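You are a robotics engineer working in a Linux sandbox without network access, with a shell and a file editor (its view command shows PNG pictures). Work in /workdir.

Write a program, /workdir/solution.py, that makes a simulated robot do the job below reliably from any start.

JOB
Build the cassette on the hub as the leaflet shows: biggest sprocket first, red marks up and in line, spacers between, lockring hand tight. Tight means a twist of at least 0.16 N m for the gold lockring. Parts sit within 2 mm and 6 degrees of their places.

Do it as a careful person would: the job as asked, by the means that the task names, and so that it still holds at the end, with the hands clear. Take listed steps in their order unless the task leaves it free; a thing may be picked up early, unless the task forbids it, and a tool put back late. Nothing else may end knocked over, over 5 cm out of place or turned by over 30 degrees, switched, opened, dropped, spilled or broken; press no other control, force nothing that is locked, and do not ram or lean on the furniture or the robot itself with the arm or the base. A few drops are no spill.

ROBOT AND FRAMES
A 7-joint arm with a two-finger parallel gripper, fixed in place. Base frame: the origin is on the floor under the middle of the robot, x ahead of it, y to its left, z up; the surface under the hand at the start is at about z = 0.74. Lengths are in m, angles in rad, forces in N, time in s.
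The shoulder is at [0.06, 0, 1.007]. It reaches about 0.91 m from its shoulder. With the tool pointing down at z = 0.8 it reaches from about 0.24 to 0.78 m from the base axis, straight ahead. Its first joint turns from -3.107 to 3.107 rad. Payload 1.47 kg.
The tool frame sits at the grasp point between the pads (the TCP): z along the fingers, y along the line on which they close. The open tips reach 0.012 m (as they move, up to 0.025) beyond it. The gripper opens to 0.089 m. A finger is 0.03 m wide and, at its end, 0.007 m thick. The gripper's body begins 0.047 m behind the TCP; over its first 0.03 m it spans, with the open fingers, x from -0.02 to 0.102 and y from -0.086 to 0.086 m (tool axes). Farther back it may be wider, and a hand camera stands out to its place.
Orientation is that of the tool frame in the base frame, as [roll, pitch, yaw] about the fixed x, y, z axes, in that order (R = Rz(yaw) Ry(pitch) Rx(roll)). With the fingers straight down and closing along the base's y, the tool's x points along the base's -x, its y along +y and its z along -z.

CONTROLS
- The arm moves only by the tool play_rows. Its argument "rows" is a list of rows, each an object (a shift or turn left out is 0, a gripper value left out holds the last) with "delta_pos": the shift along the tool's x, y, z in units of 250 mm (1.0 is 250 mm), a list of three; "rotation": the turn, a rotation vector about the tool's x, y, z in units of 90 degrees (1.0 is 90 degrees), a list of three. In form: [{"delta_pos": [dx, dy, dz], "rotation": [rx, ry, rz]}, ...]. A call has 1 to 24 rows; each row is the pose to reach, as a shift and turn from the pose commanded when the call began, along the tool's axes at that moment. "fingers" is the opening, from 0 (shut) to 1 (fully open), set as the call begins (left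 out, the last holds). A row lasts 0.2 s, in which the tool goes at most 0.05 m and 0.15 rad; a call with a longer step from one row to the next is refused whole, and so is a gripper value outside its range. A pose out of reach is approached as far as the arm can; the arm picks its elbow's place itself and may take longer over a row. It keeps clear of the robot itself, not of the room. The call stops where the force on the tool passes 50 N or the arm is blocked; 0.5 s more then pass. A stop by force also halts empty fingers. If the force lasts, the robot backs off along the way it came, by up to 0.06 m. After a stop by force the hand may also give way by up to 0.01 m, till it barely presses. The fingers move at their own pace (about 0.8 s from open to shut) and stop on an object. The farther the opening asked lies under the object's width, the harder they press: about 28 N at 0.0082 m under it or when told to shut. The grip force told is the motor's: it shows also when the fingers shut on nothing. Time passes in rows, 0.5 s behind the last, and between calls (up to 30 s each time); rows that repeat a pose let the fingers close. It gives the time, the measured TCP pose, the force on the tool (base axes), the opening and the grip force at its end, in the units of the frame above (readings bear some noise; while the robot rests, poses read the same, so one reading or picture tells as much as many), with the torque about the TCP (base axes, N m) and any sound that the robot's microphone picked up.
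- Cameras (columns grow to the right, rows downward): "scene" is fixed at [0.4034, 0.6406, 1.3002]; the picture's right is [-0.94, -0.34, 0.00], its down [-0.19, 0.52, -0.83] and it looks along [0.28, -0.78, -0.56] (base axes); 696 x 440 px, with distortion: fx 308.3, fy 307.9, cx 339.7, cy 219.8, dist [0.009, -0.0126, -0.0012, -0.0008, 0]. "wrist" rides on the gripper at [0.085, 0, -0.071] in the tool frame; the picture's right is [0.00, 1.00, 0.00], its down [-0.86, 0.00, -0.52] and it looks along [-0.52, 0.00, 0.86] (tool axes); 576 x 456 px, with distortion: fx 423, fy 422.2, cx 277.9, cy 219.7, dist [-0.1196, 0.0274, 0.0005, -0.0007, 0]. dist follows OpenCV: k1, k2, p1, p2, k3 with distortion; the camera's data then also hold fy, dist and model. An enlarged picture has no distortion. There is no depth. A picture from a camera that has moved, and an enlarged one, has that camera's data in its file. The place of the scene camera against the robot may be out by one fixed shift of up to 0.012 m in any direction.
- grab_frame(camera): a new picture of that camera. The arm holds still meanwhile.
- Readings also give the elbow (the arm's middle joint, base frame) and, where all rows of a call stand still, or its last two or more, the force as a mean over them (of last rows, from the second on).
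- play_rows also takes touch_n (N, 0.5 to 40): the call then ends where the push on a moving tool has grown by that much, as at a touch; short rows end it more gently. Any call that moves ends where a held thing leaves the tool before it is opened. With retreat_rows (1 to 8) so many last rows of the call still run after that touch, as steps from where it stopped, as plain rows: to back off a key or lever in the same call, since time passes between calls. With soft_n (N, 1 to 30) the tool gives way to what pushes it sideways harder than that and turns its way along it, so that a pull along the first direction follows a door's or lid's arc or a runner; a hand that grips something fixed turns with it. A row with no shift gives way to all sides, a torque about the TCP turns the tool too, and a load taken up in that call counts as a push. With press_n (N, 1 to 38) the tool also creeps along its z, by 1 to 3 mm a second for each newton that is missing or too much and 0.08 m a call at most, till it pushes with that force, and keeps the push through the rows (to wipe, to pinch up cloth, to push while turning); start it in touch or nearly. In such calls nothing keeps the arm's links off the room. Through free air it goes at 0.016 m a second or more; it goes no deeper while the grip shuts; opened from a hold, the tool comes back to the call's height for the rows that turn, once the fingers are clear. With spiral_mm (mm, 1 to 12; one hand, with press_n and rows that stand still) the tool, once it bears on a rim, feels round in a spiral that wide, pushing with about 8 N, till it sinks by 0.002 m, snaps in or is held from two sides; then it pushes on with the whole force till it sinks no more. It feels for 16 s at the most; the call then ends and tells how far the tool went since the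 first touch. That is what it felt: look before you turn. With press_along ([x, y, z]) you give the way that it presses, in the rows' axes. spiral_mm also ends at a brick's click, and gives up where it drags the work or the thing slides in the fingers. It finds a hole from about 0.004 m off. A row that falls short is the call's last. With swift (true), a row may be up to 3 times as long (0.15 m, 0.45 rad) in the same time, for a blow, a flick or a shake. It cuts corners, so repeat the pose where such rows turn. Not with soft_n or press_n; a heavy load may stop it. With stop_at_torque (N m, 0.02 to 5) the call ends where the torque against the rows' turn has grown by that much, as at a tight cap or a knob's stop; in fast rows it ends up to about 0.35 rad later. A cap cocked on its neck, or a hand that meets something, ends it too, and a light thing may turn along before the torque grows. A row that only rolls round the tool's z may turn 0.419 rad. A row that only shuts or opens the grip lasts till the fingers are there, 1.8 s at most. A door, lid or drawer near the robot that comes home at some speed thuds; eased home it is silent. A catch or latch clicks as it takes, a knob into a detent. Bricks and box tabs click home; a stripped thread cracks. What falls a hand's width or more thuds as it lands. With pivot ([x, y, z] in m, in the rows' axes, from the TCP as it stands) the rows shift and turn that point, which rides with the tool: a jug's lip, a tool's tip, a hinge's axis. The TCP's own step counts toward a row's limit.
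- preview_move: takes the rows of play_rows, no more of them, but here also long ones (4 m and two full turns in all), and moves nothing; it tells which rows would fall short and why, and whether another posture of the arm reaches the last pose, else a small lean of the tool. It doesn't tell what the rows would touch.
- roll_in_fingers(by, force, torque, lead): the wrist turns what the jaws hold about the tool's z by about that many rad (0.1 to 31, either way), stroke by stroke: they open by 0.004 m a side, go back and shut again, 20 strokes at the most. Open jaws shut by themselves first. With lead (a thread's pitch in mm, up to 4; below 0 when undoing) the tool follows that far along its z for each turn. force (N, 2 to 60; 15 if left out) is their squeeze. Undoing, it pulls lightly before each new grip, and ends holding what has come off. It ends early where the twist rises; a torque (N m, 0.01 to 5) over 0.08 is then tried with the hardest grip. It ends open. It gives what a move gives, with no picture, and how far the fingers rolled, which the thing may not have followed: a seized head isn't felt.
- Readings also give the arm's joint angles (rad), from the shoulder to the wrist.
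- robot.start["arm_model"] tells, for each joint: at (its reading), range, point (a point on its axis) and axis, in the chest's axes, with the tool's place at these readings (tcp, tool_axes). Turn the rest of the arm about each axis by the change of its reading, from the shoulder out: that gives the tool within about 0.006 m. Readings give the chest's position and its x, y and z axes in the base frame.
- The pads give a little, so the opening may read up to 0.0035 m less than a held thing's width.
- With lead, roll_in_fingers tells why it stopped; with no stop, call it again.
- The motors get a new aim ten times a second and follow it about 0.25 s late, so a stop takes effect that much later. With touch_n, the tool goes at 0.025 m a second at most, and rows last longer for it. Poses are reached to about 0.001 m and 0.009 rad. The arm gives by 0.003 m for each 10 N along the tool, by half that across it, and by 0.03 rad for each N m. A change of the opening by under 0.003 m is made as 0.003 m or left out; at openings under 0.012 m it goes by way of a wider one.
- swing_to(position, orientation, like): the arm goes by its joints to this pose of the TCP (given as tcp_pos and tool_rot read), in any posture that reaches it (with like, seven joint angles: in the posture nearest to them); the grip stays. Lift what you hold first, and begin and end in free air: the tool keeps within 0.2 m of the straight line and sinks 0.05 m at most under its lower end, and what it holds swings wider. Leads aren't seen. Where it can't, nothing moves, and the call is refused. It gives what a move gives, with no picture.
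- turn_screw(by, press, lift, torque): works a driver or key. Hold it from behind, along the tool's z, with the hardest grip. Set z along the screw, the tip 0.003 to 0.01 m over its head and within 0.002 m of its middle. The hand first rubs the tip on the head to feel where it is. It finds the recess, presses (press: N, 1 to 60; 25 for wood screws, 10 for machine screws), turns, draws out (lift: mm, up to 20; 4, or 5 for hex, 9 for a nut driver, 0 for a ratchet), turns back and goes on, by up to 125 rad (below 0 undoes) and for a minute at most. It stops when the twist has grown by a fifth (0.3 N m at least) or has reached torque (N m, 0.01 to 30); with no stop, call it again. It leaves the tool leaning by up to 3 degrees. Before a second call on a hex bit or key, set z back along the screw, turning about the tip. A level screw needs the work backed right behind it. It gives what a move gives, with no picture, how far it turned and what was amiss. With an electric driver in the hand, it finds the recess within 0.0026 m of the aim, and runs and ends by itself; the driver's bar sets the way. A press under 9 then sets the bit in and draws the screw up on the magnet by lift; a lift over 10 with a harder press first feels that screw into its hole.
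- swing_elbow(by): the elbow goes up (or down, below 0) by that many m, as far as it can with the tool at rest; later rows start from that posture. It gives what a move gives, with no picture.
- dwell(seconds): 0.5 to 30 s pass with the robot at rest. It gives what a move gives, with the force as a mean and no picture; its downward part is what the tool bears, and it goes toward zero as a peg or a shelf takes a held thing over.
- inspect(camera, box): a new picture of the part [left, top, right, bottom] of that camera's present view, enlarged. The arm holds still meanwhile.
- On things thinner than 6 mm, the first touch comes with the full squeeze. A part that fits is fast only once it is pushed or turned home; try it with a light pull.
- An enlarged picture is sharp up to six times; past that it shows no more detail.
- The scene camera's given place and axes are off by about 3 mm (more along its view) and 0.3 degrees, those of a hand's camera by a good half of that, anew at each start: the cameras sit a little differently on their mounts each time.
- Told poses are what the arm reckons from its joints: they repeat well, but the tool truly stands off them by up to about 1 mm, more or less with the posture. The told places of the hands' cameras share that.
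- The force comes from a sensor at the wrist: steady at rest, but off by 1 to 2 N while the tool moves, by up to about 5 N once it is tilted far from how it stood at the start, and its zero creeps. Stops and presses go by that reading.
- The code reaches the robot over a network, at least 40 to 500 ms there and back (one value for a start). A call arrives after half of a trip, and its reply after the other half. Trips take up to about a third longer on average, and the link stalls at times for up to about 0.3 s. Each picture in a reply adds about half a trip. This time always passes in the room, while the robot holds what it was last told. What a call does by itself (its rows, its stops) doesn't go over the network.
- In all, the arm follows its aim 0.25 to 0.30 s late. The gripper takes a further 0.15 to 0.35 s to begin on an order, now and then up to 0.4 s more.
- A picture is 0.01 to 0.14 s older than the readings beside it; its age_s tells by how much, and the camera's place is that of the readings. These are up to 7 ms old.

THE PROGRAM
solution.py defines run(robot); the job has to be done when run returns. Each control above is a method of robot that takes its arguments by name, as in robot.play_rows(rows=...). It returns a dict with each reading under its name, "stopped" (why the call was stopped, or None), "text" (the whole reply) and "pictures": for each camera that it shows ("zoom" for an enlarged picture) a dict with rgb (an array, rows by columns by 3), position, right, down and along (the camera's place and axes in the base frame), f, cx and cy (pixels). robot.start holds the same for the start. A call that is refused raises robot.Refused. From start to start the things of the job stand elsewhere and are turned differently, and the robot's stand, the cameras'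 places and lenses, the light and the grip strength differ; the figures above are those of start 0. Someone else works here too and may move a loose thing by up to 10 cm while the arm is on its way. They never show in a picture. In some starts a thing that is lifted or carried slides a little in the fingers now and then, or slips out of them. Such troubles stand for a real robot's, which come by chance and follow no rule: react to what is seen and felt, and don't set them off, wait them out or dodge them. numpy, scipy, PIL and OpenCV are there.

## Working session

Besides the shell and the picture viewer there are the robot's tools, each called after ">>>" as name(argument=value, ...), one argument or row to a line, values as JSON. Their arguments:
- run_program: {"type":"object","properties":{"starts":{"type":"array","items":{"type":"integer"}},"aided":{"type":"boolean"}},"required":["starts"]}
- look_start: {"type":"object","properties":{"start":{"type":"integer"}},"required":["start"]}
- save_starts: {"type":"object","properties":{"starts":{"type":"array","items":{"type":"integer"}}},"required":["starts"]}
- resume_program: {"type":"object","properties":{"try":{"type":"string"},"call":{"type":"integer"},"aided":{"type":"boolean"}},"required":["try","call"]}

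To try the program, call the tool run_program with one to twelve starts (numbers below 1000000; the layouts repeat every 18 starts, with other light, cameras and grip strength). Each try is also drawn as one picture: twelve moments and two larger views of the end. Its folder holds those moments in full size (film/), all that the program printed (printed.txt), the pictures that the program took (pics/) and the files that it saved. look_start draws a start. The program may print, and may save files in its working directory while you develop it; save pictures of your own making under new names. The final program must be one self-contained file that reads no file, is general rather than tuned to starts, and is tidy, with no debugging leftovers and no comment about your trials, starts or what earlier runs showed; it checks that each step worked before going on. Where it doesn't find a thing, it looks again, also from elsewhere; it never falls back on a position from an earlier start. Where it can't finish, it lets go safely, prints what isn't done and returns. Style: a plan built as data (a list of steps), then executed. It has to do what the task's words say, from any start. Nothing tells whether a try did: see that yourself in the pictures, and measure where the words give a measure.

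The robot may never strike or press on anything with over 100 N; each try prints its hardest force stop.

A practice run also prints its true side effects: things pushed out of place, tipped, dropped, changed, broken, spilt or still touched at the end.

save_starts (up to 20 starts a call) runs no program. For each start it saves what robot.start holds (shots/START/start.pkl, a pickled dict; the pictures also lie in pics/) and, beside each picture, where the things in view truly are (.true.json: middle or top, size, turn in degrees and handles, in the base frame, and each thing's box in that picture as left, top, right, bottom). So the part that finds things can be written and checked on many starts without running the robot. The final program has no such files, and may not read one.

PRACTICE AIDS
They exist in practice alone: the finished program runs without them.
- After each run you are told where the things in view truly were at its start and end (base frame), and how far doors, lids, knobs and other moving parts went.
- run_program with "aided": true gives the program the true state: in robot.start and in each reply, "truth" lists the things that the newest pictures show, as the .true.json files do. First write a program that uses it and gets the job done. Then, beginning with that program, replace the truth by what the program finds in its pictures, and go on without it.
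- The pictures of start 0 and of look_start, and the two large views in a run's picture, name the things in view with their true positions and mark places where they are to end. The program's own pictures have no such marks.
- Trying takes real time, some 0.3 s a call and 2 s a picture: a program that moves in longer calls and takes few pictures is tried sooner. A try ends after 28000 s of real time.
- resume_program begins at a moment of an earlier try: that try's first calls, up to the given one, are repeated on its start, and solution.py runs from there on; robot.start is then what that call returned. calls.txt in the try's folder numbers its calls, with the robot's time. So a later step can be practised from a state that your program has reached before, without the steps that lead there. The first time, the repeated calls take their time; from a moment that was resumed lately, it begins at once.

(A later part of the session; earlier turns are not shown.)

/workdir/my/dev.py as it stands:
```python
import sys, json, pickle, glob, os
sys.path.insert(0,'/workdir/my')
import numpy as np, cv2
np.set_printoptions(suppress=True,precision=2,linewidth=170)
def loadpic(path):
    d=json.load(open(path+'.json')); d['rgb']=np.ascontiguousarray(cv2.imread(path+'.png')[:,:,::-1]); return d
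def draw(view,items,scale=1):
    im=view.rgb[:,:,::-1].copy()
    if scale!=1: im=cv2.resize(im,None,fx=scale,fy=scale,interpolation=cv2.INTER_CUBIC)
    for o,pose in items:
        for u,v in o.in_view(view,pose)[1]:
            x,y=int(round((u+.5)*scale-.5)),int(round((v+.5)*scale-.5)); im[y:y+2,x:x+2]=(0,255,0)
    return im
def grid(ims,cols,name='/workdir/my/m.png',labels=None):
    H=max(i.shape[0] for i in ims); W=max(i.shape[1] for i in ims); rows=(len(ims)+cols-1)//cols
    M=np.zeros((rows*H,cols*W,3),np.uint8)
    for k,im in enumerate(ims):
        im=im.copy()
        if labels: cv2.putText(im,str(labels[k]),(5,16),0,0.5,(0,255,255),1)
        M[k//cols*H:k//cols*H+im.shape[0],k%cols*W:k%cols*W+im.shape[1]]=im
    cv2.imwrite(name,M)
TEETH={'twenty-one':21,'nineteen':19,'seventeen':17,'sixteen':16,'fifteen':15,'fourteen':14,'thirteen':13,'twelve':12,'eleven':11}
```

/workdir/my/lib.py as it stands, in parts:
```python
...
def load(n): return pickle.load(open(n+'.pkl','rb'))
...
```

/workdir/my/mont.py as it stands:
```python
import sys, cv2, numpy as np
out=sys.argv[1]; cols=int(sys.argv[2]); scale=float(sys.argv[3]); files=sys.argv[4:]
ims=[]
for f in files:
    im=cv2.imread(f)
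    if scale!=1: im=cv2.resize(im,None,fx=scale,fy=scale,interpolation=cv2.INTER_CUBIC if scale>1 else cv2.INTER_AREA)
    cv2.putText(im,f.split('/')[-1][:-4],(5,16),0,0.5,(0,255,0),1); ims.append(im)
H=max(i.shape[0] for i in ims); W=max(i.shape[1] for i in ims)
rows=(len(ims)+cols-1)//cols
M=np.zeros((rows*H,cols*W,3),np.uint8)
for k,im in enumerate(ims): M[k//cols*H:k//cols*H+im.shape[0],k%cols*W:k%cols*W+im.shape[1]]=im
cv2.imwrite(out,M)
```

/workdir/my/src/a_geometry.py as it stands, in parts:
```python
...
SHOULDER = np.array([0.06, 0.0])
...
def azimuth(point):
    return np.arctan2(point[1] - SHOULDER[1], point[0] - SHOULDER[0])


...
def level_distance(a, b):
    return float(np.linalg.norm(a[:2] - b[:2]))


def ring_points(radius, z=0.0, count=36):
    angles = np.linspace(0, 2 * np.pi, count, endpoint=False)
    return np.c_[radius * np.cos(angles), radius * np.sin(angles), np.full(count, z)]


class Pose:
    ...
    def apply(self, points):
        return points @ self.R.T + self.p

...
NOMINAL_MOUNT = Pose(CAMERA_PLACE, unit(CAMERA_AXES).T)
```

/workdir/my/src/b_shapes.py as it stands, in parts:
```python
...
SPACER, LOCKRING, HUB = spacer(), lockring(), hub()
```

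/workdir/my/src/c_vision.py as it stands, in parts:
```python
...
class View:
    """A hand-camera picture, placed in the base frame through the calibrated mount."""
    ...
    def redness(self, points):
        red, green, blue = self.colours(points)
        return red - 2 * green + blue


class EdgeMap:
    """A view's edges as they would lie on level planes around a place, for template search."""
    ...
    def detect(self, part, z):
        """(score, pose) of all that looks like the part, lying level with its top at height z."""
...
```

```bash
        return all(self.play(poses[i:i + 24], **options) for i in range(0, len(poses), 24))

    def move(self, *targets, step=0.04, settle=0, **options):
        """Goes straight to each target in turn."""
        poses, start = [], self.aim
        for target in targets:
            poses += straight_path(start, target, step)
            start = target
        return self.follow(poses, settle, **options)

    def travel(self, target):
        """Goes up to the travel height, across with the wrist inside its range, and down to the target."""
        start = self.aim.at_height(max(self.aim.p[2], TRAVEL_HEIGHT))
        end = target.at_height(max(target.p[2], TRAVEL_HEIGHT))
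        wrists = [wrist_angle(pose.p, pose.heading) for pose in (start, end)]
        poses, last = [], self.aim
        for corner in [start, *level_path(start.p, end.p, *wrists), target]:
            poses += straight_path(last, corner, 0.045)
            last = corner
        arrived = self.follow(poses, settle=2)
        if arrived:
            self.catch_up()
        return arrived

    def catch_up(self):
        """At rest in free air, corrects the commanded pose by what the readings' rounding can't explain."""
        miss = self.tool.offset_from(self.aim)
        rounding = np.array([0.7 * MM] * 3 + [0.007] * 3)
        self.aim = self.aim.nudged(np.where(abs(miss) > rounding, miss, 0.0))

    def swing(self, target):
        """Goes by the joints to a pose high in free air; returns whether it could."""
        posture = [azimuth(target.p), 0.1, 0.0, 1.8, 0.0, 1.2, wrist_angle(target.p, target.heading)]
        try:
            self.note(self.robot.swing_to(position=target.p.tolist(), like=[float(q) for q in posture],
                                          orientation=Rotation.from_matrix(target.R).as_euler("xyz").tolist()))
        except self.robot.Refused:
            return False
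        arrived = np.linalg.norm(self.tool.p - target.p) < 3 * MM
        self.aim = target if arrived else self.tool
        return arrived

    def set_opening(self, opening):
        self.play([self.aim], fingers=float(np.clip((opening + 1 * MM) / 0.09, 0.0, 1.0)))

    def picture(self):
        return self.robot.grab_frame(camera="wrist")["pictures"]["wrist"]

    def look(self):
        return View(self.picture(), self.mount)


def straight_path(start, end, step):
    way = end.offset_from(start)
    count = int(np.ceil(max(np.linalg.norm(way[:3]) / step, np.linalg.norm(way[3:]) / 0.14, 1e-6)))
    return [start.nudged(way * (i + 1) / count) for i in range(count)]


def level_path(start, end, first_wrist, last_wrist):
    """Poses along a line, pointing down, with the wrist turning evenly from one angle to the other."""
    turn = abs(last_wrist - first_wrist) + abs(wrap(azimuth(end) - azimuth(start)))
    count = int(np.ceil(max(np.linalg.norm(end - start) / 0.04, turn / 0.13, 1e-6)))
    poses = []
    for share in np.arange(1, count + 1) / count:
        point = start + share * (end - start)
        poses.append(Pose(point, pointing_down(heading_for(point, first_wrist + share * (last_wrist - first_wrist)))))
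    return poses


def viewpoint(angle, radius):
    """A tool pose from which the camera surveys the bench at this azimuth and distance from the shoulder."""
    reach = min(radius, 0.56)
    lean = np.arctan2(radius - reach, 0.35)
    axes = turn_z(angle) @ turn_y(-lean) @ turn_z(-np.pi / 2) @ turn_y(0.26) @ pointing_down(0.0)
    return Pose([*(SHOULDER + reach * np.array([np.cos(angle), np.sin(angle)])), 1.06], axes)
E
cat > src/dbg.py <<'E'


import pickle  # DBG
np.set_printoptions(suppress=True, precision=2, linewidth=200)  # DBG
LOG = open("log.txt", "w")  # DBG
def log(*a): print(*a, file=LOG, flush=True)  # DBG
def fmt(P): return f"{P.p*1000} yaw {np.degrees(P.yaw):.1f} tilt {np.degrees(P.R[:2,2])}"  # DBG
def dbg_note(s):  # DBG
    known = ('clock','tcp_pos','tool_rot','force:','torque','gripper_width','grasp_force','joint angles','elbow','joints allow','chest')  # DBG
    ex = [x for x in s.reply['text'].split('\n') if not x.startswith(known)]  # DBG
    if ex and s.reply is not s.robot.start: log('   note:', [x[:200] for x in ex])  # DBG
def show(s, tag):  # DBG
    l = s.reply  # DBG
    log(' ', tag, 't', l['clock'], 'p', s.tool.p*1000, 'err', s.tool.offset_from(s.aim)*1000, 'F', l['force'], 'T', l['torque'], 'w', l['gripper_width'], 'g', l['grasp_force'], 'q', np.array(l['joint angles'])[[2,6]])  # DBG
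E
cat > src/e_job.py <<'E'


# ---------------------------------------------------------------- the job

class Setback(Exception):
    """An attempt went wrong; the step can be tried again."""


class Unfinished(Exception):
    """The job can't be finished."""


class Bench:
    """What has been seen where, and the search for what hasn't."""

    def __init__(self, arm):
        self.arm = arm
        self.seen = {part: [] for part in (HUB, *SPROCKETS, SPACER, LOCKRING)}

    def enter(self, part, score, pose):
        """Keeps the best sighting of each place."""
        if all(level_distance(pose.p, other.p) > 15 * MM or score > rival for rival, other in self.seen[part]):
            self.forget(part, pose)
            self.seen[part].append((score, pose))

    def forget(self, part, pose):
        self.seen[part] = [entry for entry in self.seen[part] if level_distance(pose.p, entry[1].p) > 15 * MM]

    def search(self, wanted, near=None):
        """Surveys the bench until it has seen the wanted number of each part; returns the pictures."""
        arm, pictures = self.arm, []
        arm.move(arm.aim.at_height(max(arm.aim.p[2], 1.0)))
        spots = [(np.radians(angle), 0.43) for angle in range(-75, 106, 30)]
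        spots += [(np.radians(angle), 0.68) for angle in range(-70, 91, 20)]
        while spots and any(len(self.seen[part]) < count for part, count in wanted.items()):
            known = [pose.p for entries in self.seen.values() for _, pose in entries]
            focus = near if near is not None else np.mean(known, axis=0) if known else arm.aim.p
            spot = min(spots, key=lambda s: level_distance(viewpoint(*s).p, focus))
            spots.remove(spot)
            if not arm.swing(viewpoint(*spot)):
                log('swing refused', spot)  # DBG
                continue
            pictures.append(arm.picture())
            view = View(pictures[-1], arm.mount)
            edges = EdgeMap(view, view.middle_at(BENCH_HEIGHT), 0.32)
            for part in wanted:
                for score, pose in edges.detect(part, part.waits_at):
                    self.enter(part, score, pose)
            log('survey', np.degrees(spot[0]), spot[1], [len(v) for v in self.seen.values()])  # DBG
        return pictures

    def board_angle(self, place):
        """The direction of the rows of spacers around a place."""
        points = np.array([pose.p[:2] for _, pose in self.seen[SPACER]] + [place[:2]])
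        steps = (points[:, None] - points[None]).reshape(-1, 2) @ [1, 1j]
        steps = steps[(abs(steps) > 50 * MM) & (abs(steps) < 78 * MM)]
        return np.angle(np.sum(unit(steps[:, None]) ** 4)) / 4 if len(steps) else None


class Job:
    def __init__(self, robot):
        self.arm = Arm(robot)
        self.bench = Bench(self.arm)
        self.hub = None
        self.rows = 0.0
        self.stack_top = -FLANGE_DEPTH

    # ---- finding

    def survey(self):
        arm = self.arm
        arm.set_opening(0.09)
        first = arm.picture()
        arm.mount = calibrate_mount([first])[0]
        pictures = self.bench.search({part: 8 if part is SPACER else 1 for part in self.bench.seen})
        arm.mount, share = calibrate_mount([first] + pictures[:5])
        log('mount', arm.mount.offset_from(NOMINAL_MOUNT) * 1000, share)  # DBG
        for part, entries in self.bench.seen.items(): log(part.name, [(round(s, 2), (p.p[:2] * 1000).round(), round(np.degrees(p.yaw))) for s, p in entries])  # DBG
        if self.bench.seen[SPACER]:
            self.rows = self.bench.board_angle(self.bench.seen[SPACER][0][1].p) or 0.0

    def find_hub(self):
        arm = self.arm
        for _, guess in sorted(self.bench.seen[HUB], key=lambda entry: -entry[0]):
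            outward = turn_z(azimuth(guess.p))[:, 0]
            heading = heading_for(guess.p, -np.pi / 2)
            place = guess.p + 0.06 * UP - 0.06 * outward
            arm.swing(Pose([*place[:2], 1.0], pointing_down(heading)))
            arm.travel(Pose(place, pointing_down(heading)))
            view = arm.look()
            found = EdgeMap(view, guess.p, 0.07).detect(HUB, guess.p[2])
            log('hub candidates', [(s, fmt(p)) for s, p in found])  # DBG
            for _, pose in found[:2]:
                pose, _ = measure(view, HUB, pose, shifts=along_sight(view, pose.p, (-4, 0, 4)))
                marked, clear = turned_to_mark(HUB, view, pose)
                pose, share = measure(view, HUB, marked)
                log('hub', fmt(marked), clear, fmt(pose), share)  # DBG
                if clear and share > 0.4:
                    self.hub = Pose(pose.p, turn_z(pose.yaw))
                    return
        raise Unfinished("the hub wasn't found")

    def headings(self, part, place):
        """The tool's heading for picking the part up, and for putting it on the hub."""
        def cost(point, heading):
            wrist = wrist_angle(point, heading)
            return abs(wrist + np.pi / 2) + 100 * max(abs(wrist) - WRIST_LIMIT, 0)

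        def crowding(heading):
            x, y, _ = Pose(place.p, pointing_down(heading)).inverse().apply(self.hub.p)
            gap = np.hypot(max(-0.02 - x, x - 0.102, 0), max(abs(y) - 0.086, 0))
            return 500 * max(0.045 - gap, 0)

        if part.teeth:
            choices = [(place.yaw + turn, self.hub.yaw + turn) for turn in np.radians(np.arange(0, 360, 10))]
        else:
            choices = [(self.rows + turn, heading_for(self.hub.p, -np.pi / 2)) for turn in np.arange(4) * np.pi / 2]
        best = min(choices, key=lambda pair: cost(place.p, pair[0]) + crowding(pair[0]) + 2 * cost(self.hub.p, pair[1]))
        log('  headings', np.degrees([wrist_angle(place.p, best[0]), wrist_angle(self.hub.p, best[1])]), 'gap', 45 - crowding(best[0]) * 2, 'dist', level_distance(place.p, self.hub.p))  # DBG
        return best

    def approach(self, part):
        """Brings the open hand over the part and measures where it lies."""
        arm, bench = self.arm, self.bench
        if not bench.seen[part]:
            bench.search({part: 1})
            if not bench.seen[part]:
                raise Unfinished(f"the {part.name} wasn't found")
            guess = bench.seen[part][0][1]
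            arm.swing(Pose([*guess.p[:2], 1.0], pointing_down(self.headings(part, guess)[0])))
        guess = min(bench.seen[part], key=lambda e: level_distance(e[1].p, self.hub.p) if part is SPACER else -e[0])[1]
        bench.forget(part, guess)
        arm.set_opening(part.width + 11 * MM)
        arm.travel(Pose(guess.p + 0.045 * UP, pointing_down(self.headings(part, guess)[0])))
        view = arm.look()
        found = EdgeMap(view, guess.p, 0.075).detect(part, guess.p[2])
        if not found:
            raise Setback(f"the {part.name} isn't where it was")
        score, pose = min(found, key=lambda entry: level_distance(entry[1].p, guess.p))
        pose, share = measure(view, part, pose, shifts=along_sight(view, pose.p, (-2, 2)))
        pose, clear = turned_to_mark(part, view, pose)
        log('  close', score, fmt(pose), share, clear, 'moved', (pose.p - guess.p) * 1000)  # DBG
        if share < 0.4 or not clear:
            raise Setback(f"the {part.name} doesn't show clearly")
        return pose

    # ---- handling

    def grasp(self, part, place):
        """Takes the part by its rim; returns its pose in the tool frame."""
        arm = self.arm
        grip = Pose(place.p + (tip_reach(part.width) - part.bite) * UP, pointing_down(self.headings(part, place)[0]))
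        arm.move(grip.raised(0.012), step=0.015)
        landed = arm.move(grip, step=0.003, touch_n=3)
        show(arm, 'down')  # DBG
        if not landed and arm.tool.p[2] - grip.p[2] > 1.5 * MM:
            raise Setback(f"the fingers met something above the {part.name}")
        arm.set_opening(part.width - 12 * MM)
        show(arm, 'grip')  # DBG
        self.check_held(part)
        held = self.see_in_hand(arm.look(), part, arm.tool.inverse() @ place)
        arm.move(arm.aim.raised(0.014), step=0.004)
        return held

    def check_held(self, part):
        if abs(self.arm.opening - part.width) > 2.5 * MM:
            raise Setback(f"the {part.name} isn't in the hand")

    def see_in_hand(self, view, part, held):
        guess = view.tool @ held
        pose, share = measure(view, part, guess, tilt_leeway=0.02)
        log('  in hand', (view.tool.inverse() @ pose).p * 1000, 'was', held.p * 1000, fmt(pose), share)  # DBG
        if share < 0.4:
            raise Setback(f"the {part.name} doesn't show in the hand")
        return view.tool.inverse() @ pose

    def tool_pose(self, held, height, heading):
        """The tool pose that holds a part level on the hub's axis, its top this high over the rim."""
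        return Pose(self.hub.p + height * UP, turn_z(heading)) @ held.inverse()

    def see_hub(self, view):
        pose, share = measure(view, HUB, self.hub)
        log('  hub', fmt(pose), share, 'moved', (pose.p - self.hub.p) * 1000)  # DBG
        if share < 0.3:
            raise Setback("the hub isn't where it was")
        self.hub = Pose(pose.p, turn_z(pose.yaw))

    def bring_over_hub(self, part, held, heading):
        """Carries the part to the hub and lines it up just over the rim; returns its pose in the tool and yaw."""
        arm = self.arm
        yaw = self.hub.yaw if part.teeth else (Pose(R=pointing_down(heading)) @ held).yaw
        over = self.tool_pose(held, part.thickness + 26 * MM, yaw)
        arm.travel(Pose(over.p - 0.053 * over.R[:, 0], over.R))
        show(arm, 'sight')  # DBG
        self.check_held(part)
        view = arm.look()
        self.see_hub(view)
        held = self.see_in_hand(view, part, held)
        yaw = self.hub.yaw if part.teeth else yaw
        arm.move(self.tool_pose(held, part.thickness + 26 * MM, yaw), self.tool_pose(held, part.thickness + 15 * MM, yaw), step=0.02, settle=2)
        show(arm, 'over')  # DBG
        self.check_held(part)
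        held = self.see_in_hand(arm.look(), part, held)
        arm.move(self.tool_pose(held, part.thickness + 3 * MM, yaw), step=0.006, settle=1)
        show(arm, 'hover')  # DBG
        log('  off axis', ((arm.tool @ held).p - self.hub.p) * 1000)  # DBG
        return held, yaw

    def stack(self, part):
        arm = self.arm
        place = self.approach(part)
        heading = self.headings(part, place)[1]
        held, yaw = self.bring_over_hub(part, self.grasp(part, place), heading)
        seat = self.stack_top + part.thickness
        for _ in range(4):
            arrived = arm.move(self.tool_pose(held, seat - 1 * MM, yaw), step=0.002, touch_n=4)
            height = (arm.tool @ held).p[2] - self.hub.p[2]
            show(arm, f'insert {height * 1000:.1f} seat {seat * 1000:.1f}')  # DBG
            if arrived or arm.force[2] > 2.5:
                break
        if height > max(seat + 2.5 * MM, part.thickness - 2 * MM):
            log('  STUCK')  # DBG
        arm.set_opening(part.width + 6 * MM)
        above = arm.aim.at_height(self.hub.p[2] + 0.045)
        arm.move(above, Pose(above.p - 0.02 * above.R[:, 0], above.R), step=0.015, settle=2)
        arm.catch_up()
        view = arm.look()
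        self.see_hub(view)
        heights = np.arange(seat - 4 * MM, 12 * MM, 0.25 * MM)
        scores = [view.agreement(part.outline, self.hub.raised(h)) for h in heights]
        log('  seated', heights[np.argmax(scores)] * 1000, 'expected', seat * 1000, 'score', max(scores), 'others', max([s for s, h in zip(scores, heights) if abs(h - heights[np.argmax(scores)]) > 2 * MM]))  # DBG
        self.stack_top = seat

    def screw_on(self, part):
        place = self.approach(part)
        heading = self.headings(part, place)[1]
        held, yaw = self.bring_over_hub(part, self.grasp(part, place), heading)
        pickle.dump((self.hub.p, self.hub.R, held.p, held.R, yaw, self.arm.mount.p, self.arm.mount.R, self.arm.aim.p, self.arm.aim.R), open('state.pkl', 'wb'))  # DBG

    def withdraw(self):
        pass


def make_plan():
    plan = [("look over the bench", Job.survey, ()), ("find the hub", Job.find_hub, ())]
    for number, part in enumerate(SPROCKETS):
        if number:
            plan.append((f"put on spacer {number}", Job.stack, (SPACER,)))
        plan.append((f"put on the {part.name}", Job.stack, (part,)))
    return plan + [("screw the lockring tight", Job.screw_on, (LOCKRING,))]


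def run(robot):
    job, plan = Job(robot), make_plan()
    for index, (title, action, arguments) in enumerate(plan):
        log('=====', title)  # DBG
        try:
            action(job, *arguments)
        except (Setback, Unfinished) as trouble:
            log('TROUBLE', trouble)  # DBG
            print(f"Stopped: {trouble}. Not done: {title}")
            return
    job.withdraw()
E
cat > build.sh <<'E'
#!/bin/bash
cd /workdir/my/src; cat a_geometry.py dbg.py b_shapes.py c_vision.py d_arm.py e_job.py $@ > /workdir/solution.py; python3 -m py_compile /workdir/solution.py && echo built
E
chmod +x build.sh; ./build.sh
```

```text
built
```

>>> run_program(
  starts=[1,3],
)

```text
start 1: the program ran to its end; ended at 21 s after 12 calls; force stops 0; side effects: none; picture: runs/015_start1/film.png
truly, at the start (base frame, m): twenty-one tooth sprocket middle [0.183, 0.34, 0.777], turned -61.0 degrees; blue spacer middle [0.4, 0.101, 0.771], turned -43.0 degrees; nineteen tooth sprocket middle [0.262, 0.258, 0.777], turned -58.0 degrees; blue spacer middle [0.447, 0.058, 0.771], turned -43.0 degrees; seventeen tooth sprocket middle [0.334, 0.186, 0.777], turned -22.0 degrees; blue spacer middle [0.494, 0.015, 0.771], turned -43.0 degrees; sixteen tooth sprocket middle [0.259, 0.422, 0.777], turned -72.0 degrees; blue spacer middle [0.443, 0.149, 0.771], turned -43.0 degrees; fifteen tooth sprocket middle [0.324, 0.345, 0.777], turned -37.0 degrees; blue spacer middle [0.491, 0.105, 0.771], turned -43.0 degrees; fourteen tooth sprocket middle [0.393, 0.27, 0.777], turned -28.0 degrees; blue spacer middle [0.538, 0.062, 0.771], turned -43.0 degrees; thirteen tooth sprocket middle [0.33, 0.484, 0.777], turned -66.0 degrees; blue spacer middle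 [0.487, 0.196, 0.771], turned -43.0 degrees; twelve tooth sprocket middle [0.393, 0.412, 0.777], turned -75.0 degrees; blue spacer middle [0.534, 0.152, 0.771], turned -43.0 degrees
truly, at the end (base frame, m): twenty-one tooth sprocket middle [0.183, 0.34, 0.777], turned -61.0 degrees; blue spacer middle [0.4, 0.101, 0.771], turned -43.0 degrees; nineteen tooth sprocket middle [0.262, 0.258, 0.777], turned -58.0 degrees; blue spacer middle [0.447, 0.058, 0.771], turned -43.0 degrees; seventeen tooth sprocket middle [0.334, 0.186, 0.777], turned -22.0 degrees; blue spacer middle [0.494, 0.015, 0.771], turned -43.0 degrees; sixteen tooth sprocket middle [0.259, 0.422, 0.777], turned -72.0 degrees; blue spacer middle [0.443, 0.149, 0.771], turned -43.0 degrees; fifteen tooth sprocket middle [0.324, 0.345, 0.777], turned -37.0 degrees; blue spacer middle [0.491, 0.105, 0.771], turned -43.0 degrees; fourteen tooth sprocket middle [0.393, 0.27, 0.777], turned -28.0 degrees; blue spacer middle [0.538, 0.062, 0.771], turned -43.0 degrees; thirteen tooth sprocket middle [0.33, 0.484, 0.777], turned -66.0 degrees; blue spacer middle [0.487, 0.196, 0.771], turned -43.0 degrees; twelve tooth sprocket middle [0.393, 0.412, 0.777], turned -75.0 degrees; blue spacer middle [0.534, 0.152, 0.771], turned -43.0 degrees
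Stopped: the hub wasn't found. Not done: find the hub

start 3: the program ran to its end; ended at 27 s after 16 calls; force stops 0; side effects: none; picture: runs/015_start3/film.png
truly, at the start (base frame, m): twenty-one tooth sprocket middle [0.366, 0.298, 0.777], turned -61.0 degrees; blue spacer middle [0.595, 0.083, 0.771], turned -44.0 degrees; nineteen tooth sprocket middle [0.444, 0.215, 0.777], turned -59.0 degrees; blue spacer middle [0.642, 0.039, 0.771], turned -44.0 degrees; seventeen tooth sprocket middle [0.515, 0.142, 0.777], turned -23.0 degrees; blue spacer middle [0.688, -0.006, 0.771], turned -44.0 degrees; sixteen tooth sprocket middle [0.444, 0.379, 0.777], turned -73.0 degrees; blue spacer middle [0.64, 0.129, 0.771], turned -44.0 degrees; fifteen tooth sprocket middle [0.508, 0.302, 0.777], turned -38.0 degrees; blue spacer middle [0.686, 0.085, 0.771], turned -44.0 degrees; fourteen tooth sprocket middle [0.576, 0.226, 0.777], turned -29.0 degrees; blue spacer middle [0.732, 0.041, 0.771], turned -44.0 degrees; thirteen tooth sprocket middle [0.515, 0.44, 0.777], turned -66.0 degrees; blue spacer middle [0.684, 0.175, 0.771], turned -44.0 degrees; twelve tooth sprocket middle [0.578, 0.367, 0.777], turned -76.0 degrees; blue spacer middle [0.73, 0.131, 0.771], turned -44.0 degrees
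truly, at the end (base frame, m): twenty-one tooth sprocket middle [0.366, 0.298, 0.777], turned -61.0 degrees; blue spacer middle [0.595, 0.083, 0.771], turned -44.0 degrees; nineteen tooth sprocket middle [0.444, 0.215, 0.777], turned -59.0 degrees; blue spacer middle [0.642, 0.039, 0.771], turned -44.0 degrees; seventeen tooth sprocket middle [0.515, 0.142, 0.777], turned -23.0 degrees; blue spacer middle [0.688, -0.006, 0.771], turned -44.0 degrees; sixteen tooth sprocket middle [0.444, 0.379, 0.777], turned -73.0 degrees; blue spacer middle [0.64, 0.129, 0.771], turned -44.0 degrees; fifteen tooth sprocket middle [0.508, 0.302, 0.777], turned -38.0 degrees; blue spacer middle [0.686, 0.085, 0.771], turned -44.0 degrees; fourteen tooth sprocket middle [0.576, 0.226, 0.777], turned -29.0 degrees; blue spacer middle [0.732, 0.041, 0.771], turned -44.0 degrees; thirteen tooth sprocket middle [0.515, 0.44, 0.777], turned -66.0 degrees; blue spacer middle [0.684, 0.175, 0.771], turned -44.0 degrees; twelve tooth sprocket middle [0.578, 0.367, 0.777], turned -76.0 degrees; blue spacer middle [0.73, 0.131, 0.771], turned -44.0 degrees
Stopped: the hub wasn't found. Not done: find the hub
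```

```bash
cd /workdir; cat runs/015_start1/log.txt; cat runs/015_start3/log.txt; ls runs/015_start3/pics; python3 my/mont.py my/m.png 3 0.9 runs/015_start3/pics/*wrist.png
```

```text
===== look over the bench
   note: ['mean force: [0.0, 0.0, -0.02]']
   note: ['mean force: [-0.01, -0.01, -0.03]']
survey 75.0 0.43 [0, 1, 1, 0, 1, 1, 1, 1, 1, 1, 0, 0]
survey 45.0 0.43 [0, 1, 1, 1, 1, 1, 1, 1, 1, 1, 8, 1]
survey 14.999999999999998 0.43 [1, 1, 1, 1, 1, 1, 1, 1, 1, 1, 8, 5]
mount [ 0.06  0.63  1.41 -2.11  0.28  1.1 ] 0.8197328448295593
hub [(0.73, array([595., 257.]), -136)]
21-tooth sprocket [(0.84, array([183., 341.]), -150)]
19-tooth sprocket [(0.81, array([263., 259.]), -147)]
17-tooth sprocket [(0.78, array([333., 185.]), -111)]
16-tooth sprocket [(0.9, array([259., 423.]), -163)]
15-tooth sprocket [(0.91, array([324., 346.]), -126)]
14-tooth sprocket [(0.86, array([394., 271.]), -119)]
13-tooth sprocket [(0.9, array([330., 485.]), -156)]
12-tooth sprocket [(0.91, array([393., 413.]), -165)]
11-tooth sprocket [(0.77, array([456., 342.]), -151)]
spacer [(0.96, array([491., 106.]), 0), (0.95, array([534., 154.]), 0), (0.95, array([444., 149.]), 0), (0.94, array([487., 197.]), 0), (0.94, array([448.,  59.]), 0), (0.93, array([401., 102.]), 0), (0.92, array([538.,  63.]), 0), (0.91, array([496.,  15.]), 0)]
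lockring [(0.96, array([567., 105.]), 0), (0.75, array([443.,  55.]), 0), (0.74, array([533., 150.]), 0), (0.73, array([400.,  98.]), 0), (0.72, array([488., 198.]), 0)]
===== find the hub
   note: ['mean force: [-0.24, 0.15, 0.09]']
hub candidates [(0.4911588430404663, '[596.36 255.36 857.  ] yaw -140.0 tilt [0. 0.]')]
hub [595.32 256.6  858.77] yaw -139.4 tilt [0. 0.] False [595.27 256.64 858.84] yaw -138.3 tilt [0. 0.] 0.6412542462348938
TROUBLE the hub wasn't found
===== look over the bench
   note: ['mean force: [0.02, 0.01, 0.01]']
   note: ['mean force: [0.02, -0.02, -0.01]']
survey 29.999999999999996 0.68 [1, 0, 0, 0, 0, 1, 1, 0, 1, 1, 6, 1]
survey 10.0 0.68 [1, 0, 0, 1, 0, 1, 1, 0, 1, 1, 8, 1]
survey 14.999999999999998 0.43 [1, 0, 1, 1, 0, 1, 1, 0, 1, 1, 8, 1]
survey -10.0 0.68 [1, 0, 1, 1, 0, 1, 1, 0, 1, 1, 8, 1]
survey 45.0 0.43 [1, 1, 1, 1, 1, 1, 1, 1, 1, 1, 8, 1]
mount [ 1.08  0.33 -0.26  0.97  1.93  0.3 ] 0.9132488369941711
hub [(0.58, array([773., 221.]), -132)]
21-tooth sprocket [(0.82, array([366., 297.]), -152)]
19-tooth sprocket [(0.86, array([445., 214.]), -149)]
17-tooth sprocket [(0.79, array([516., 141.]), -114)]
16-tooth sprocket [(0.89, array([444., 379.]), -163)]
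15-tooth sprocket [(0.84, array([508., 301.]), -129)]
14-tooth sprocket [(0.93, array([576., 225.]), -119)]
13-tooth sprocket [(0.88, array([516., 440.]), -156)]
12-tooth sprocket [(0.9, array([578., 367.]), -165)]
11-tooth sprocket [(0.81, array([640., 295.]), -151)]
spacer [(0.96, array([686.,  84.]), 0), (0.94, array([642.,  38.]), 0), (0.94, array([640., 128.]), 0), (0.94, array([684., 175.]), 0), (0.93, array([595.,  82.]), 0), (0.91, array([732.,  40.]), 0), (0.93, array([729., 131.]), 0), (0.92, array([687.,  -6.]), 0)]
lockring [(0.96, array([770., 100.]), 0)]
===== find the hub
   note: ['mean force: [0.23, 0.1, 0.08]']
hub candidates [(0.49135512113571167, '[773.16 219.29 857.  ] yaw -136.0 tilt [0. 0.]')]
hub [772.19 220.28 859.29] yaw -170.9 tilt [-0.  0.] False [772.21 220.28 859.28] yaw -172.7 tilt [-0.    0.01] 0.6050745248794556
TROUBLE the hub wasn't found
000_scene.json
000_scene.png
000_wrist.json
000_wrist.png
002_wrist.json
002_wrist.png
005_wrist.json
005_wrist.png
008_wrist.json
008_wrist.png
010_wrist.json
010_wrist.png
013_wrist.json
013_wrist.png
016_wrist.json
016_wrist.png
020_wrist.json
020_wrist.png
```

View /workdir/my/m.png

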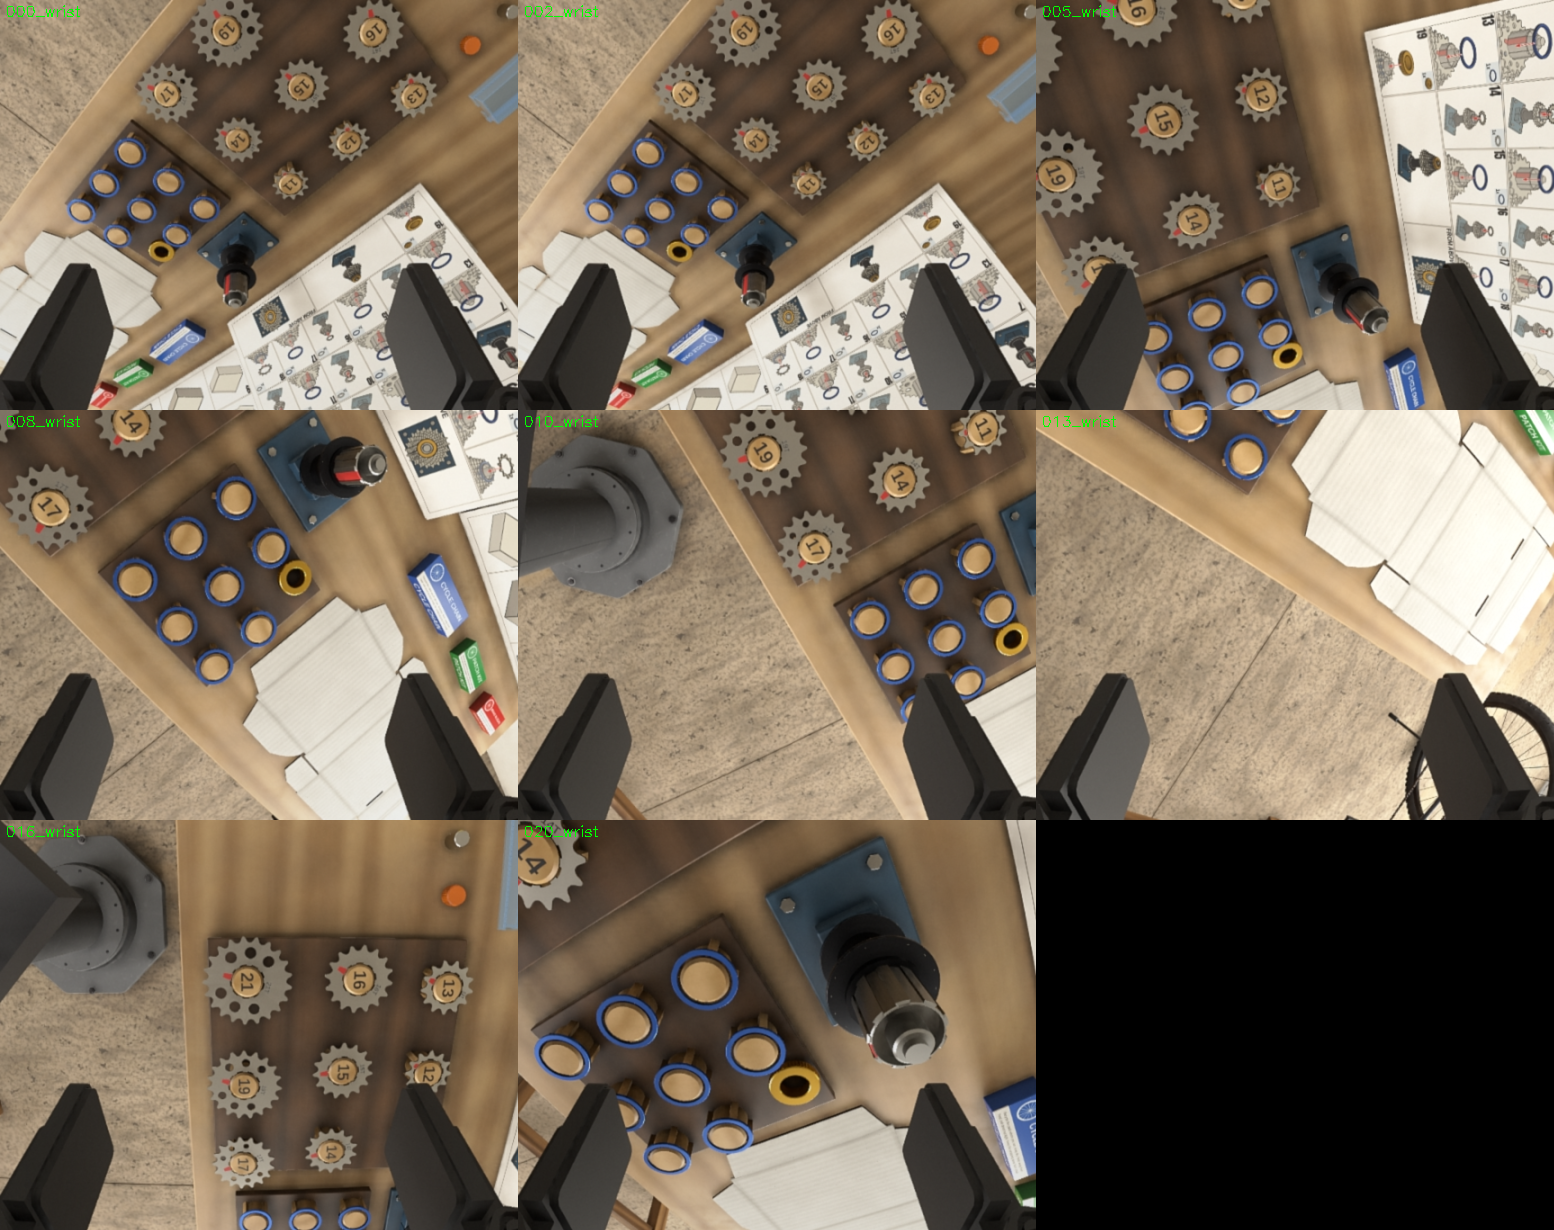

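```bash
cd /workdir; python3 - <<'E'
import pickle,numpy as np
np.set_printoptions(suppress=True,precision=4)
for s in (0,3):
    d=pickle.load(open(f'shots/{s}/start.pkl','rb'))
    print(d['arm_model']); print(d['tcp_pos'],d['chest position'],d['chest axes'])
E
```

```text
{'at': [-1.77029, -1.13481, 0.69604, 2.0347, 0.70441, 2.01673, 2.0628], 'range': [[-3.05433, 3.05433], [-2.02458, 2.05949], [-3.05433, 3.05433], [-0.05236, 3.15905], [-3.05433, 3.05433], [-1.65806, 3.10669], [-3.05433, 3.05433]], 'point': [[0.06, 0.0, 0.0], [0.06, 0.0, 0.0], [0.1126, 0.2603, 0.1237], [0.1423, 0.237, 0.1602], [0.3196, 0.0108, 0.362], [0.3196, 0.0108, 0.362], [0.3558, -0.0562, 0.2652]], 'axis': [[0.0, 0.0, 1.0], [0.9802, -0.1982, 0.0], [0.1797, 0.8885, 0.4222], [0.8058, 0.1133, -0.5812], [0.4242, -0.7952, 0.4332], [0.8816, 0.472, 0.0031], [0.0038, -0.0004, -1.0]], 'slides': [False, False, False, False, False, False, False], 'tcp': [0.3564, -0.0563, 0.1154], 'tool_axes': [[-1.0, 0.0003, -0.0038], [0.0003, 1.0, -0.0004], [0.0038, -0.0004, -1.0]]}
[0.3561, -0.0564, 1.1223] [0.0, -0.0001, 1.0071] [[1.0, -0.0004, 0.0], [0.0004, 1.0, 0.0], [0.0, 0.0, 1.0]]
{'at': [0.34627, 0.06039, 0.18605, 1.431, -0.01117, 1.65091, -2.61049], 'range': [[-3.05433, 3.05433], [-2.02458, 2.05949], [-3.05433, 3.05433], [-0.05236, 3.15905], [-3.05433, 3.05433], [-1.65806, 3.10669], [-3.05433, 3.05433]], 'point': [[0.06, 0.0, 0.0], [0.06, 0.0, 0.0], [0.0766, 0.006, 0.2925], [0.1218, 0.0326, 0.2894], [0.4112, 0.2016, 0.3941], [0.4112, 0.2016, 0.3941], [0.4768, 0.2401, 0.2971]], 'axis': [[0.0, 0.0, 1.0], [-0.3394, 0.9407, 0.0], [0.0567, 0.0205, 0.9982], [-0.5072, 0.8618, 0.0112], [0.8595, 0.5048, 0.0803], [-0.5064, 0.8623, 0.0], [0.0003, 0.0002, -1.0]], 'slides': [False, False, False, False, False, False, False], 'tcp':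 [0.4768, 0.2401, 0.1473], 'tool_axes': [[-1.0, 0.0001, -0.0003], [0.0001, 1.0, 0.0002], [0.0003, 0.0002, -1.0]]}
[0.4766, 0.2402, 1.1543] [-0.0001, 0.0001, 1.0069] [[1.0, 0.0002, 0.0], [-0.0002, 1.0, 0.0], [0.0, 0.0, 1.0]]
```

```bash
cd /workdir/my; cat > ld.py <<'E'
from dev import *
os.chdir('/tmp')
for f in ('a_geometry','dbg','b_shapes','c_vision','d_arm','e_job'):
    exec(open(f'/workdir/my/src/{f}.py').read())
os.chdir('/workdir')
def log(*a): print(*a)
def truth(s):
    T={}
    for f in glob.glob(f'/workdir/shots/{s}/pics/*.true.json'):
        for t in json.load(open(f))['things']: T[(t['name'],tuple(t['centre']))]=t
    return list(T.values())
E
cat > t3.py <<'E'
from ld import *
for s in range(38):
    T=truth(s); sp=np.array([t['centre'] for t in T if 'spacer' in t['name']])
    best=[];lr=[]
    fs=glob.glob(f'shots/{s}/pics/000_wrist.png')+glob.glob(f'runs/01[345]_start{s}/pics/*wrist.png')
    for f in fs:
        v=View(loadpic(f[:-4]),NOMINAL_MOUNT); E=EdgeMap(v,sp[-1],0.25)
        best+=E.detect(HUB,0.857); lr+=[x for x in E.detect(LOCKRING,0.7595) if np.median(-v.redness(x[1].apply(ring_points(0.016))))>0.06]
    def r(p): return level_distance(p,SHOULDER)
    o=f'{s} L{s%18} max spacer r {max(r(p) for p in sp):.3f}'
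    if best: sc,P=max(best,key=lambda x:x[0]); o+=f' hub {sc:.2f} {P.p[:2]*1000} r {r(P.p):.3f} yaw {np.degrees(P.yaw):.0f} az {np.degrees(azimuth(P.p)):.0f} near {min(level_distance(P.p,p) for p in sp):.3f}'
    if lr: sc,P=max(lr,key=lambda x:x[0]); o+=f' | ring {sc:.2f} r {r(P.p):.3f} near {min(level_distance(P.p,p) for p in sp):.3f}'
    print(o)
E
python3 t3.py | sort -k2,2V
```

```text
0 L0 max spacer r 0.546 hub 0.74 [ 552. -338.] r 0.597 yaw 180 az -34 near 0.126 | ring 0.91 r 0.577 near 0.060
18 L0 max spacer r 0.546 hub 0.57 [ 556. -342.] r 0.602 yaw 180 az -35 near 0.129 | ring 0.95 r 0.583 near 0.065
36 L0 max spacer r 0.546
1 L1 max spacer r 0.498 hub 0.74 [595. 257.] r 0.594 yaw -136 az 26 near 0.121 | ring 0.96 r 0.517 near 0.050
19 L1 max spacer r 0.498 | ring 0.93 r 0.519 near 0.052
37 L1 max spacer r 0.498 hub 0.43 [593. 256.] r 0.591 yaw -136 az 26 near 0.120 | ring 0.94 r 0.514 near 0.050
2 L2 max spacer r 0.546 hub 0.68 [633. 292.] r 0.643 yaw -136 az 27 near 0.125 | ring 0.94 r 0.578 near 0.062
20 L2 max spacer r 0.546 | ring 0.78 r 0.583 near 0.066
21 L3 max spacer r 0.683 | ring 0.92 r 0.719 near 0.053
3 L3 max spacer r 0.683 hub 0.58 [773. 219.] r 0.746 yaw -136 az 17 near 0.098 | ring 0.95 r 0.717 near 0.051
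22 L4 max spacer r 0.603 | ring 0.89 r 0.631 near 0.064
4 L4 max spacer r 0.603 hub 0.51 [668. 327.] r 0.690 yaw -136 az 28 near 0.107 | ring 0.93 r 0.629 near 0.062
23 L5 max spacer r 0.459 hub 0.52 [ 554. -238.] r 0.548 yaw 176 az -26 near 0.124 | ring 0.96 r 0.494 near 0.062
5 L5 max spacer r 0.459 hub 0.61 [ 553. -244.] r 0.550 yaw 172 az -26 near 0.125 | ring 0.91 r 0.497 near 0.064
24 L6 max spacer r 0.583
6 L6 max spacer r 0.583 hub 0.61 [705. 220.] r 0.681 yaw -136 az 19 near 0.128 | ring 0.90 r 0.628 near 0.065
25 L7 max spacer r 0.665
7 L7 max spacer r 0.665 | ring 0.86 r 0.723 near 0.070
26 L8 max spacer r 0.516 hub 0.47 [ 556. -291.] r 0.575 yaw 180 az -30 near 0.110 | ring 0.95 r 0.560 near 0.066
8 L8 max spacer r 0.516 hub 0.71 [ 551. -293.] r 0.572 yaw 180 az -31 near 0.105 | ring 0.96 r 0.559 near 0.062
27 L9 max spacer r 0.504 hub 0.49 [596. 254.] r 0.593 yaw -132 az 25 near 0.118 | ring 0.93 r 0.536 near 0.062
9 L9 max spacer r 0.504 hub 0.76 [597. 254.] r 0.594 yaw -136 az 25 near 0.118 | ring 0.95 r 0.538 near 0.063
10 L10 max spacer r 0.562 hub 0.65 [662. 257.] r 0.655 yaw -136 az 23 near 0.124 | ring 0.96 r 0.589 near 0.046
28 L10 max spacer r 0.562 hub 0.51 [667. 256.] r 0.659 yaw -136 az 23 near 0.126 | ring 0.88 r 0.593 near 0.052
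11 L11 max spacer r 0.679 | ring 0.81 r 0.719 near 0.065
29 L11 max spacer r 0.679
12 L12 max spacer r 0.571 hub 0.66 [666. 255.] r 0.657 yaw -136 az 23 near 0.115 | ring 0.90 r 0.604 near 0.063
30 L12 max spacer r 0.571 hub 0.50 [669. 258.] r 0.661 yaw -132 az 23 near 0.119 | ring 0.90 r 0.607 near 0.065
13 L13 max spacer r 0.611 | ring 0.96 r 0.623 near 0.049
31 L13 max spacer r 0.611 | ring 0.85 r 0.619 near 0.046
14 L14 max spacer r 0.679 | ring 0.95 r 0.712 near 0.062
32 L14 max spacer r 0.679 | ring 0.76 r 0.712 near 0.061
15 L15 max spacer r 0.626 | ring 0.89 r 0.665 near 0.062
33 L15 max spacer r 0.626 | ring 0.94 r 0.671 near 0.066
16 L16 max spacer r 0.591 hub 0.69 [667. 258.] r 0.660 yaw -136 az 23 near 0.100 | ring 0.93 r 0.626 near 0.062
34 L16 max spacer r 0.591 hub 0.44 [669. 254.] r 0.660 yaw -132 az 23 near 0.100
17 L17 max spacer r 0.594 hub 0.42 [665. 329.] r 0.689 yaw -136 az 29 near 0.118 | ring 0.89 r 0.620 near 0.061
35 L17 max spacer r 0.594 hub 0.52 [668. 328.] r 0.691 yaw -136 az 28 near 0.120 | ring 0.86 r 0.624 near 0.064
```

```bash
cd /workdir; ls runs/009_start0/film runs/015_start3/film; python3 - <<'E'
import cv2,glob
fs=sorted(glob.glob('runs/009_start0/film/*.png')); print([cv2.imread(f).shape for f in fs[:2]])
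E
python3 my/mont.py my/m.png 2 1.1 $(ls runs/009_start0/film/*.png | sed -n '3p;6p') $(ls runs/015_start3/film/*.png | sed -n '4p;12p')
```

```text
runs/009_start0/film:
00_0s.png
01_26s.png
02_52s.png
03_79s.png
04_104s.png
05_133s.png
06_160s.png
07_201s.png
08_256s.png
09_319s.png
10_395s.png
11_470s.png

runs/015_start3/film:
00_0s.png
01_0s.png
02_7s.png
03_7s.png
04_16s.png
05_16s.png
06_21s.png
07_21s.png
08_27s.png
09_27s.png
10_27s.png
11_27s.png
[(400, 640, 3), (400, 640, 3)]
```

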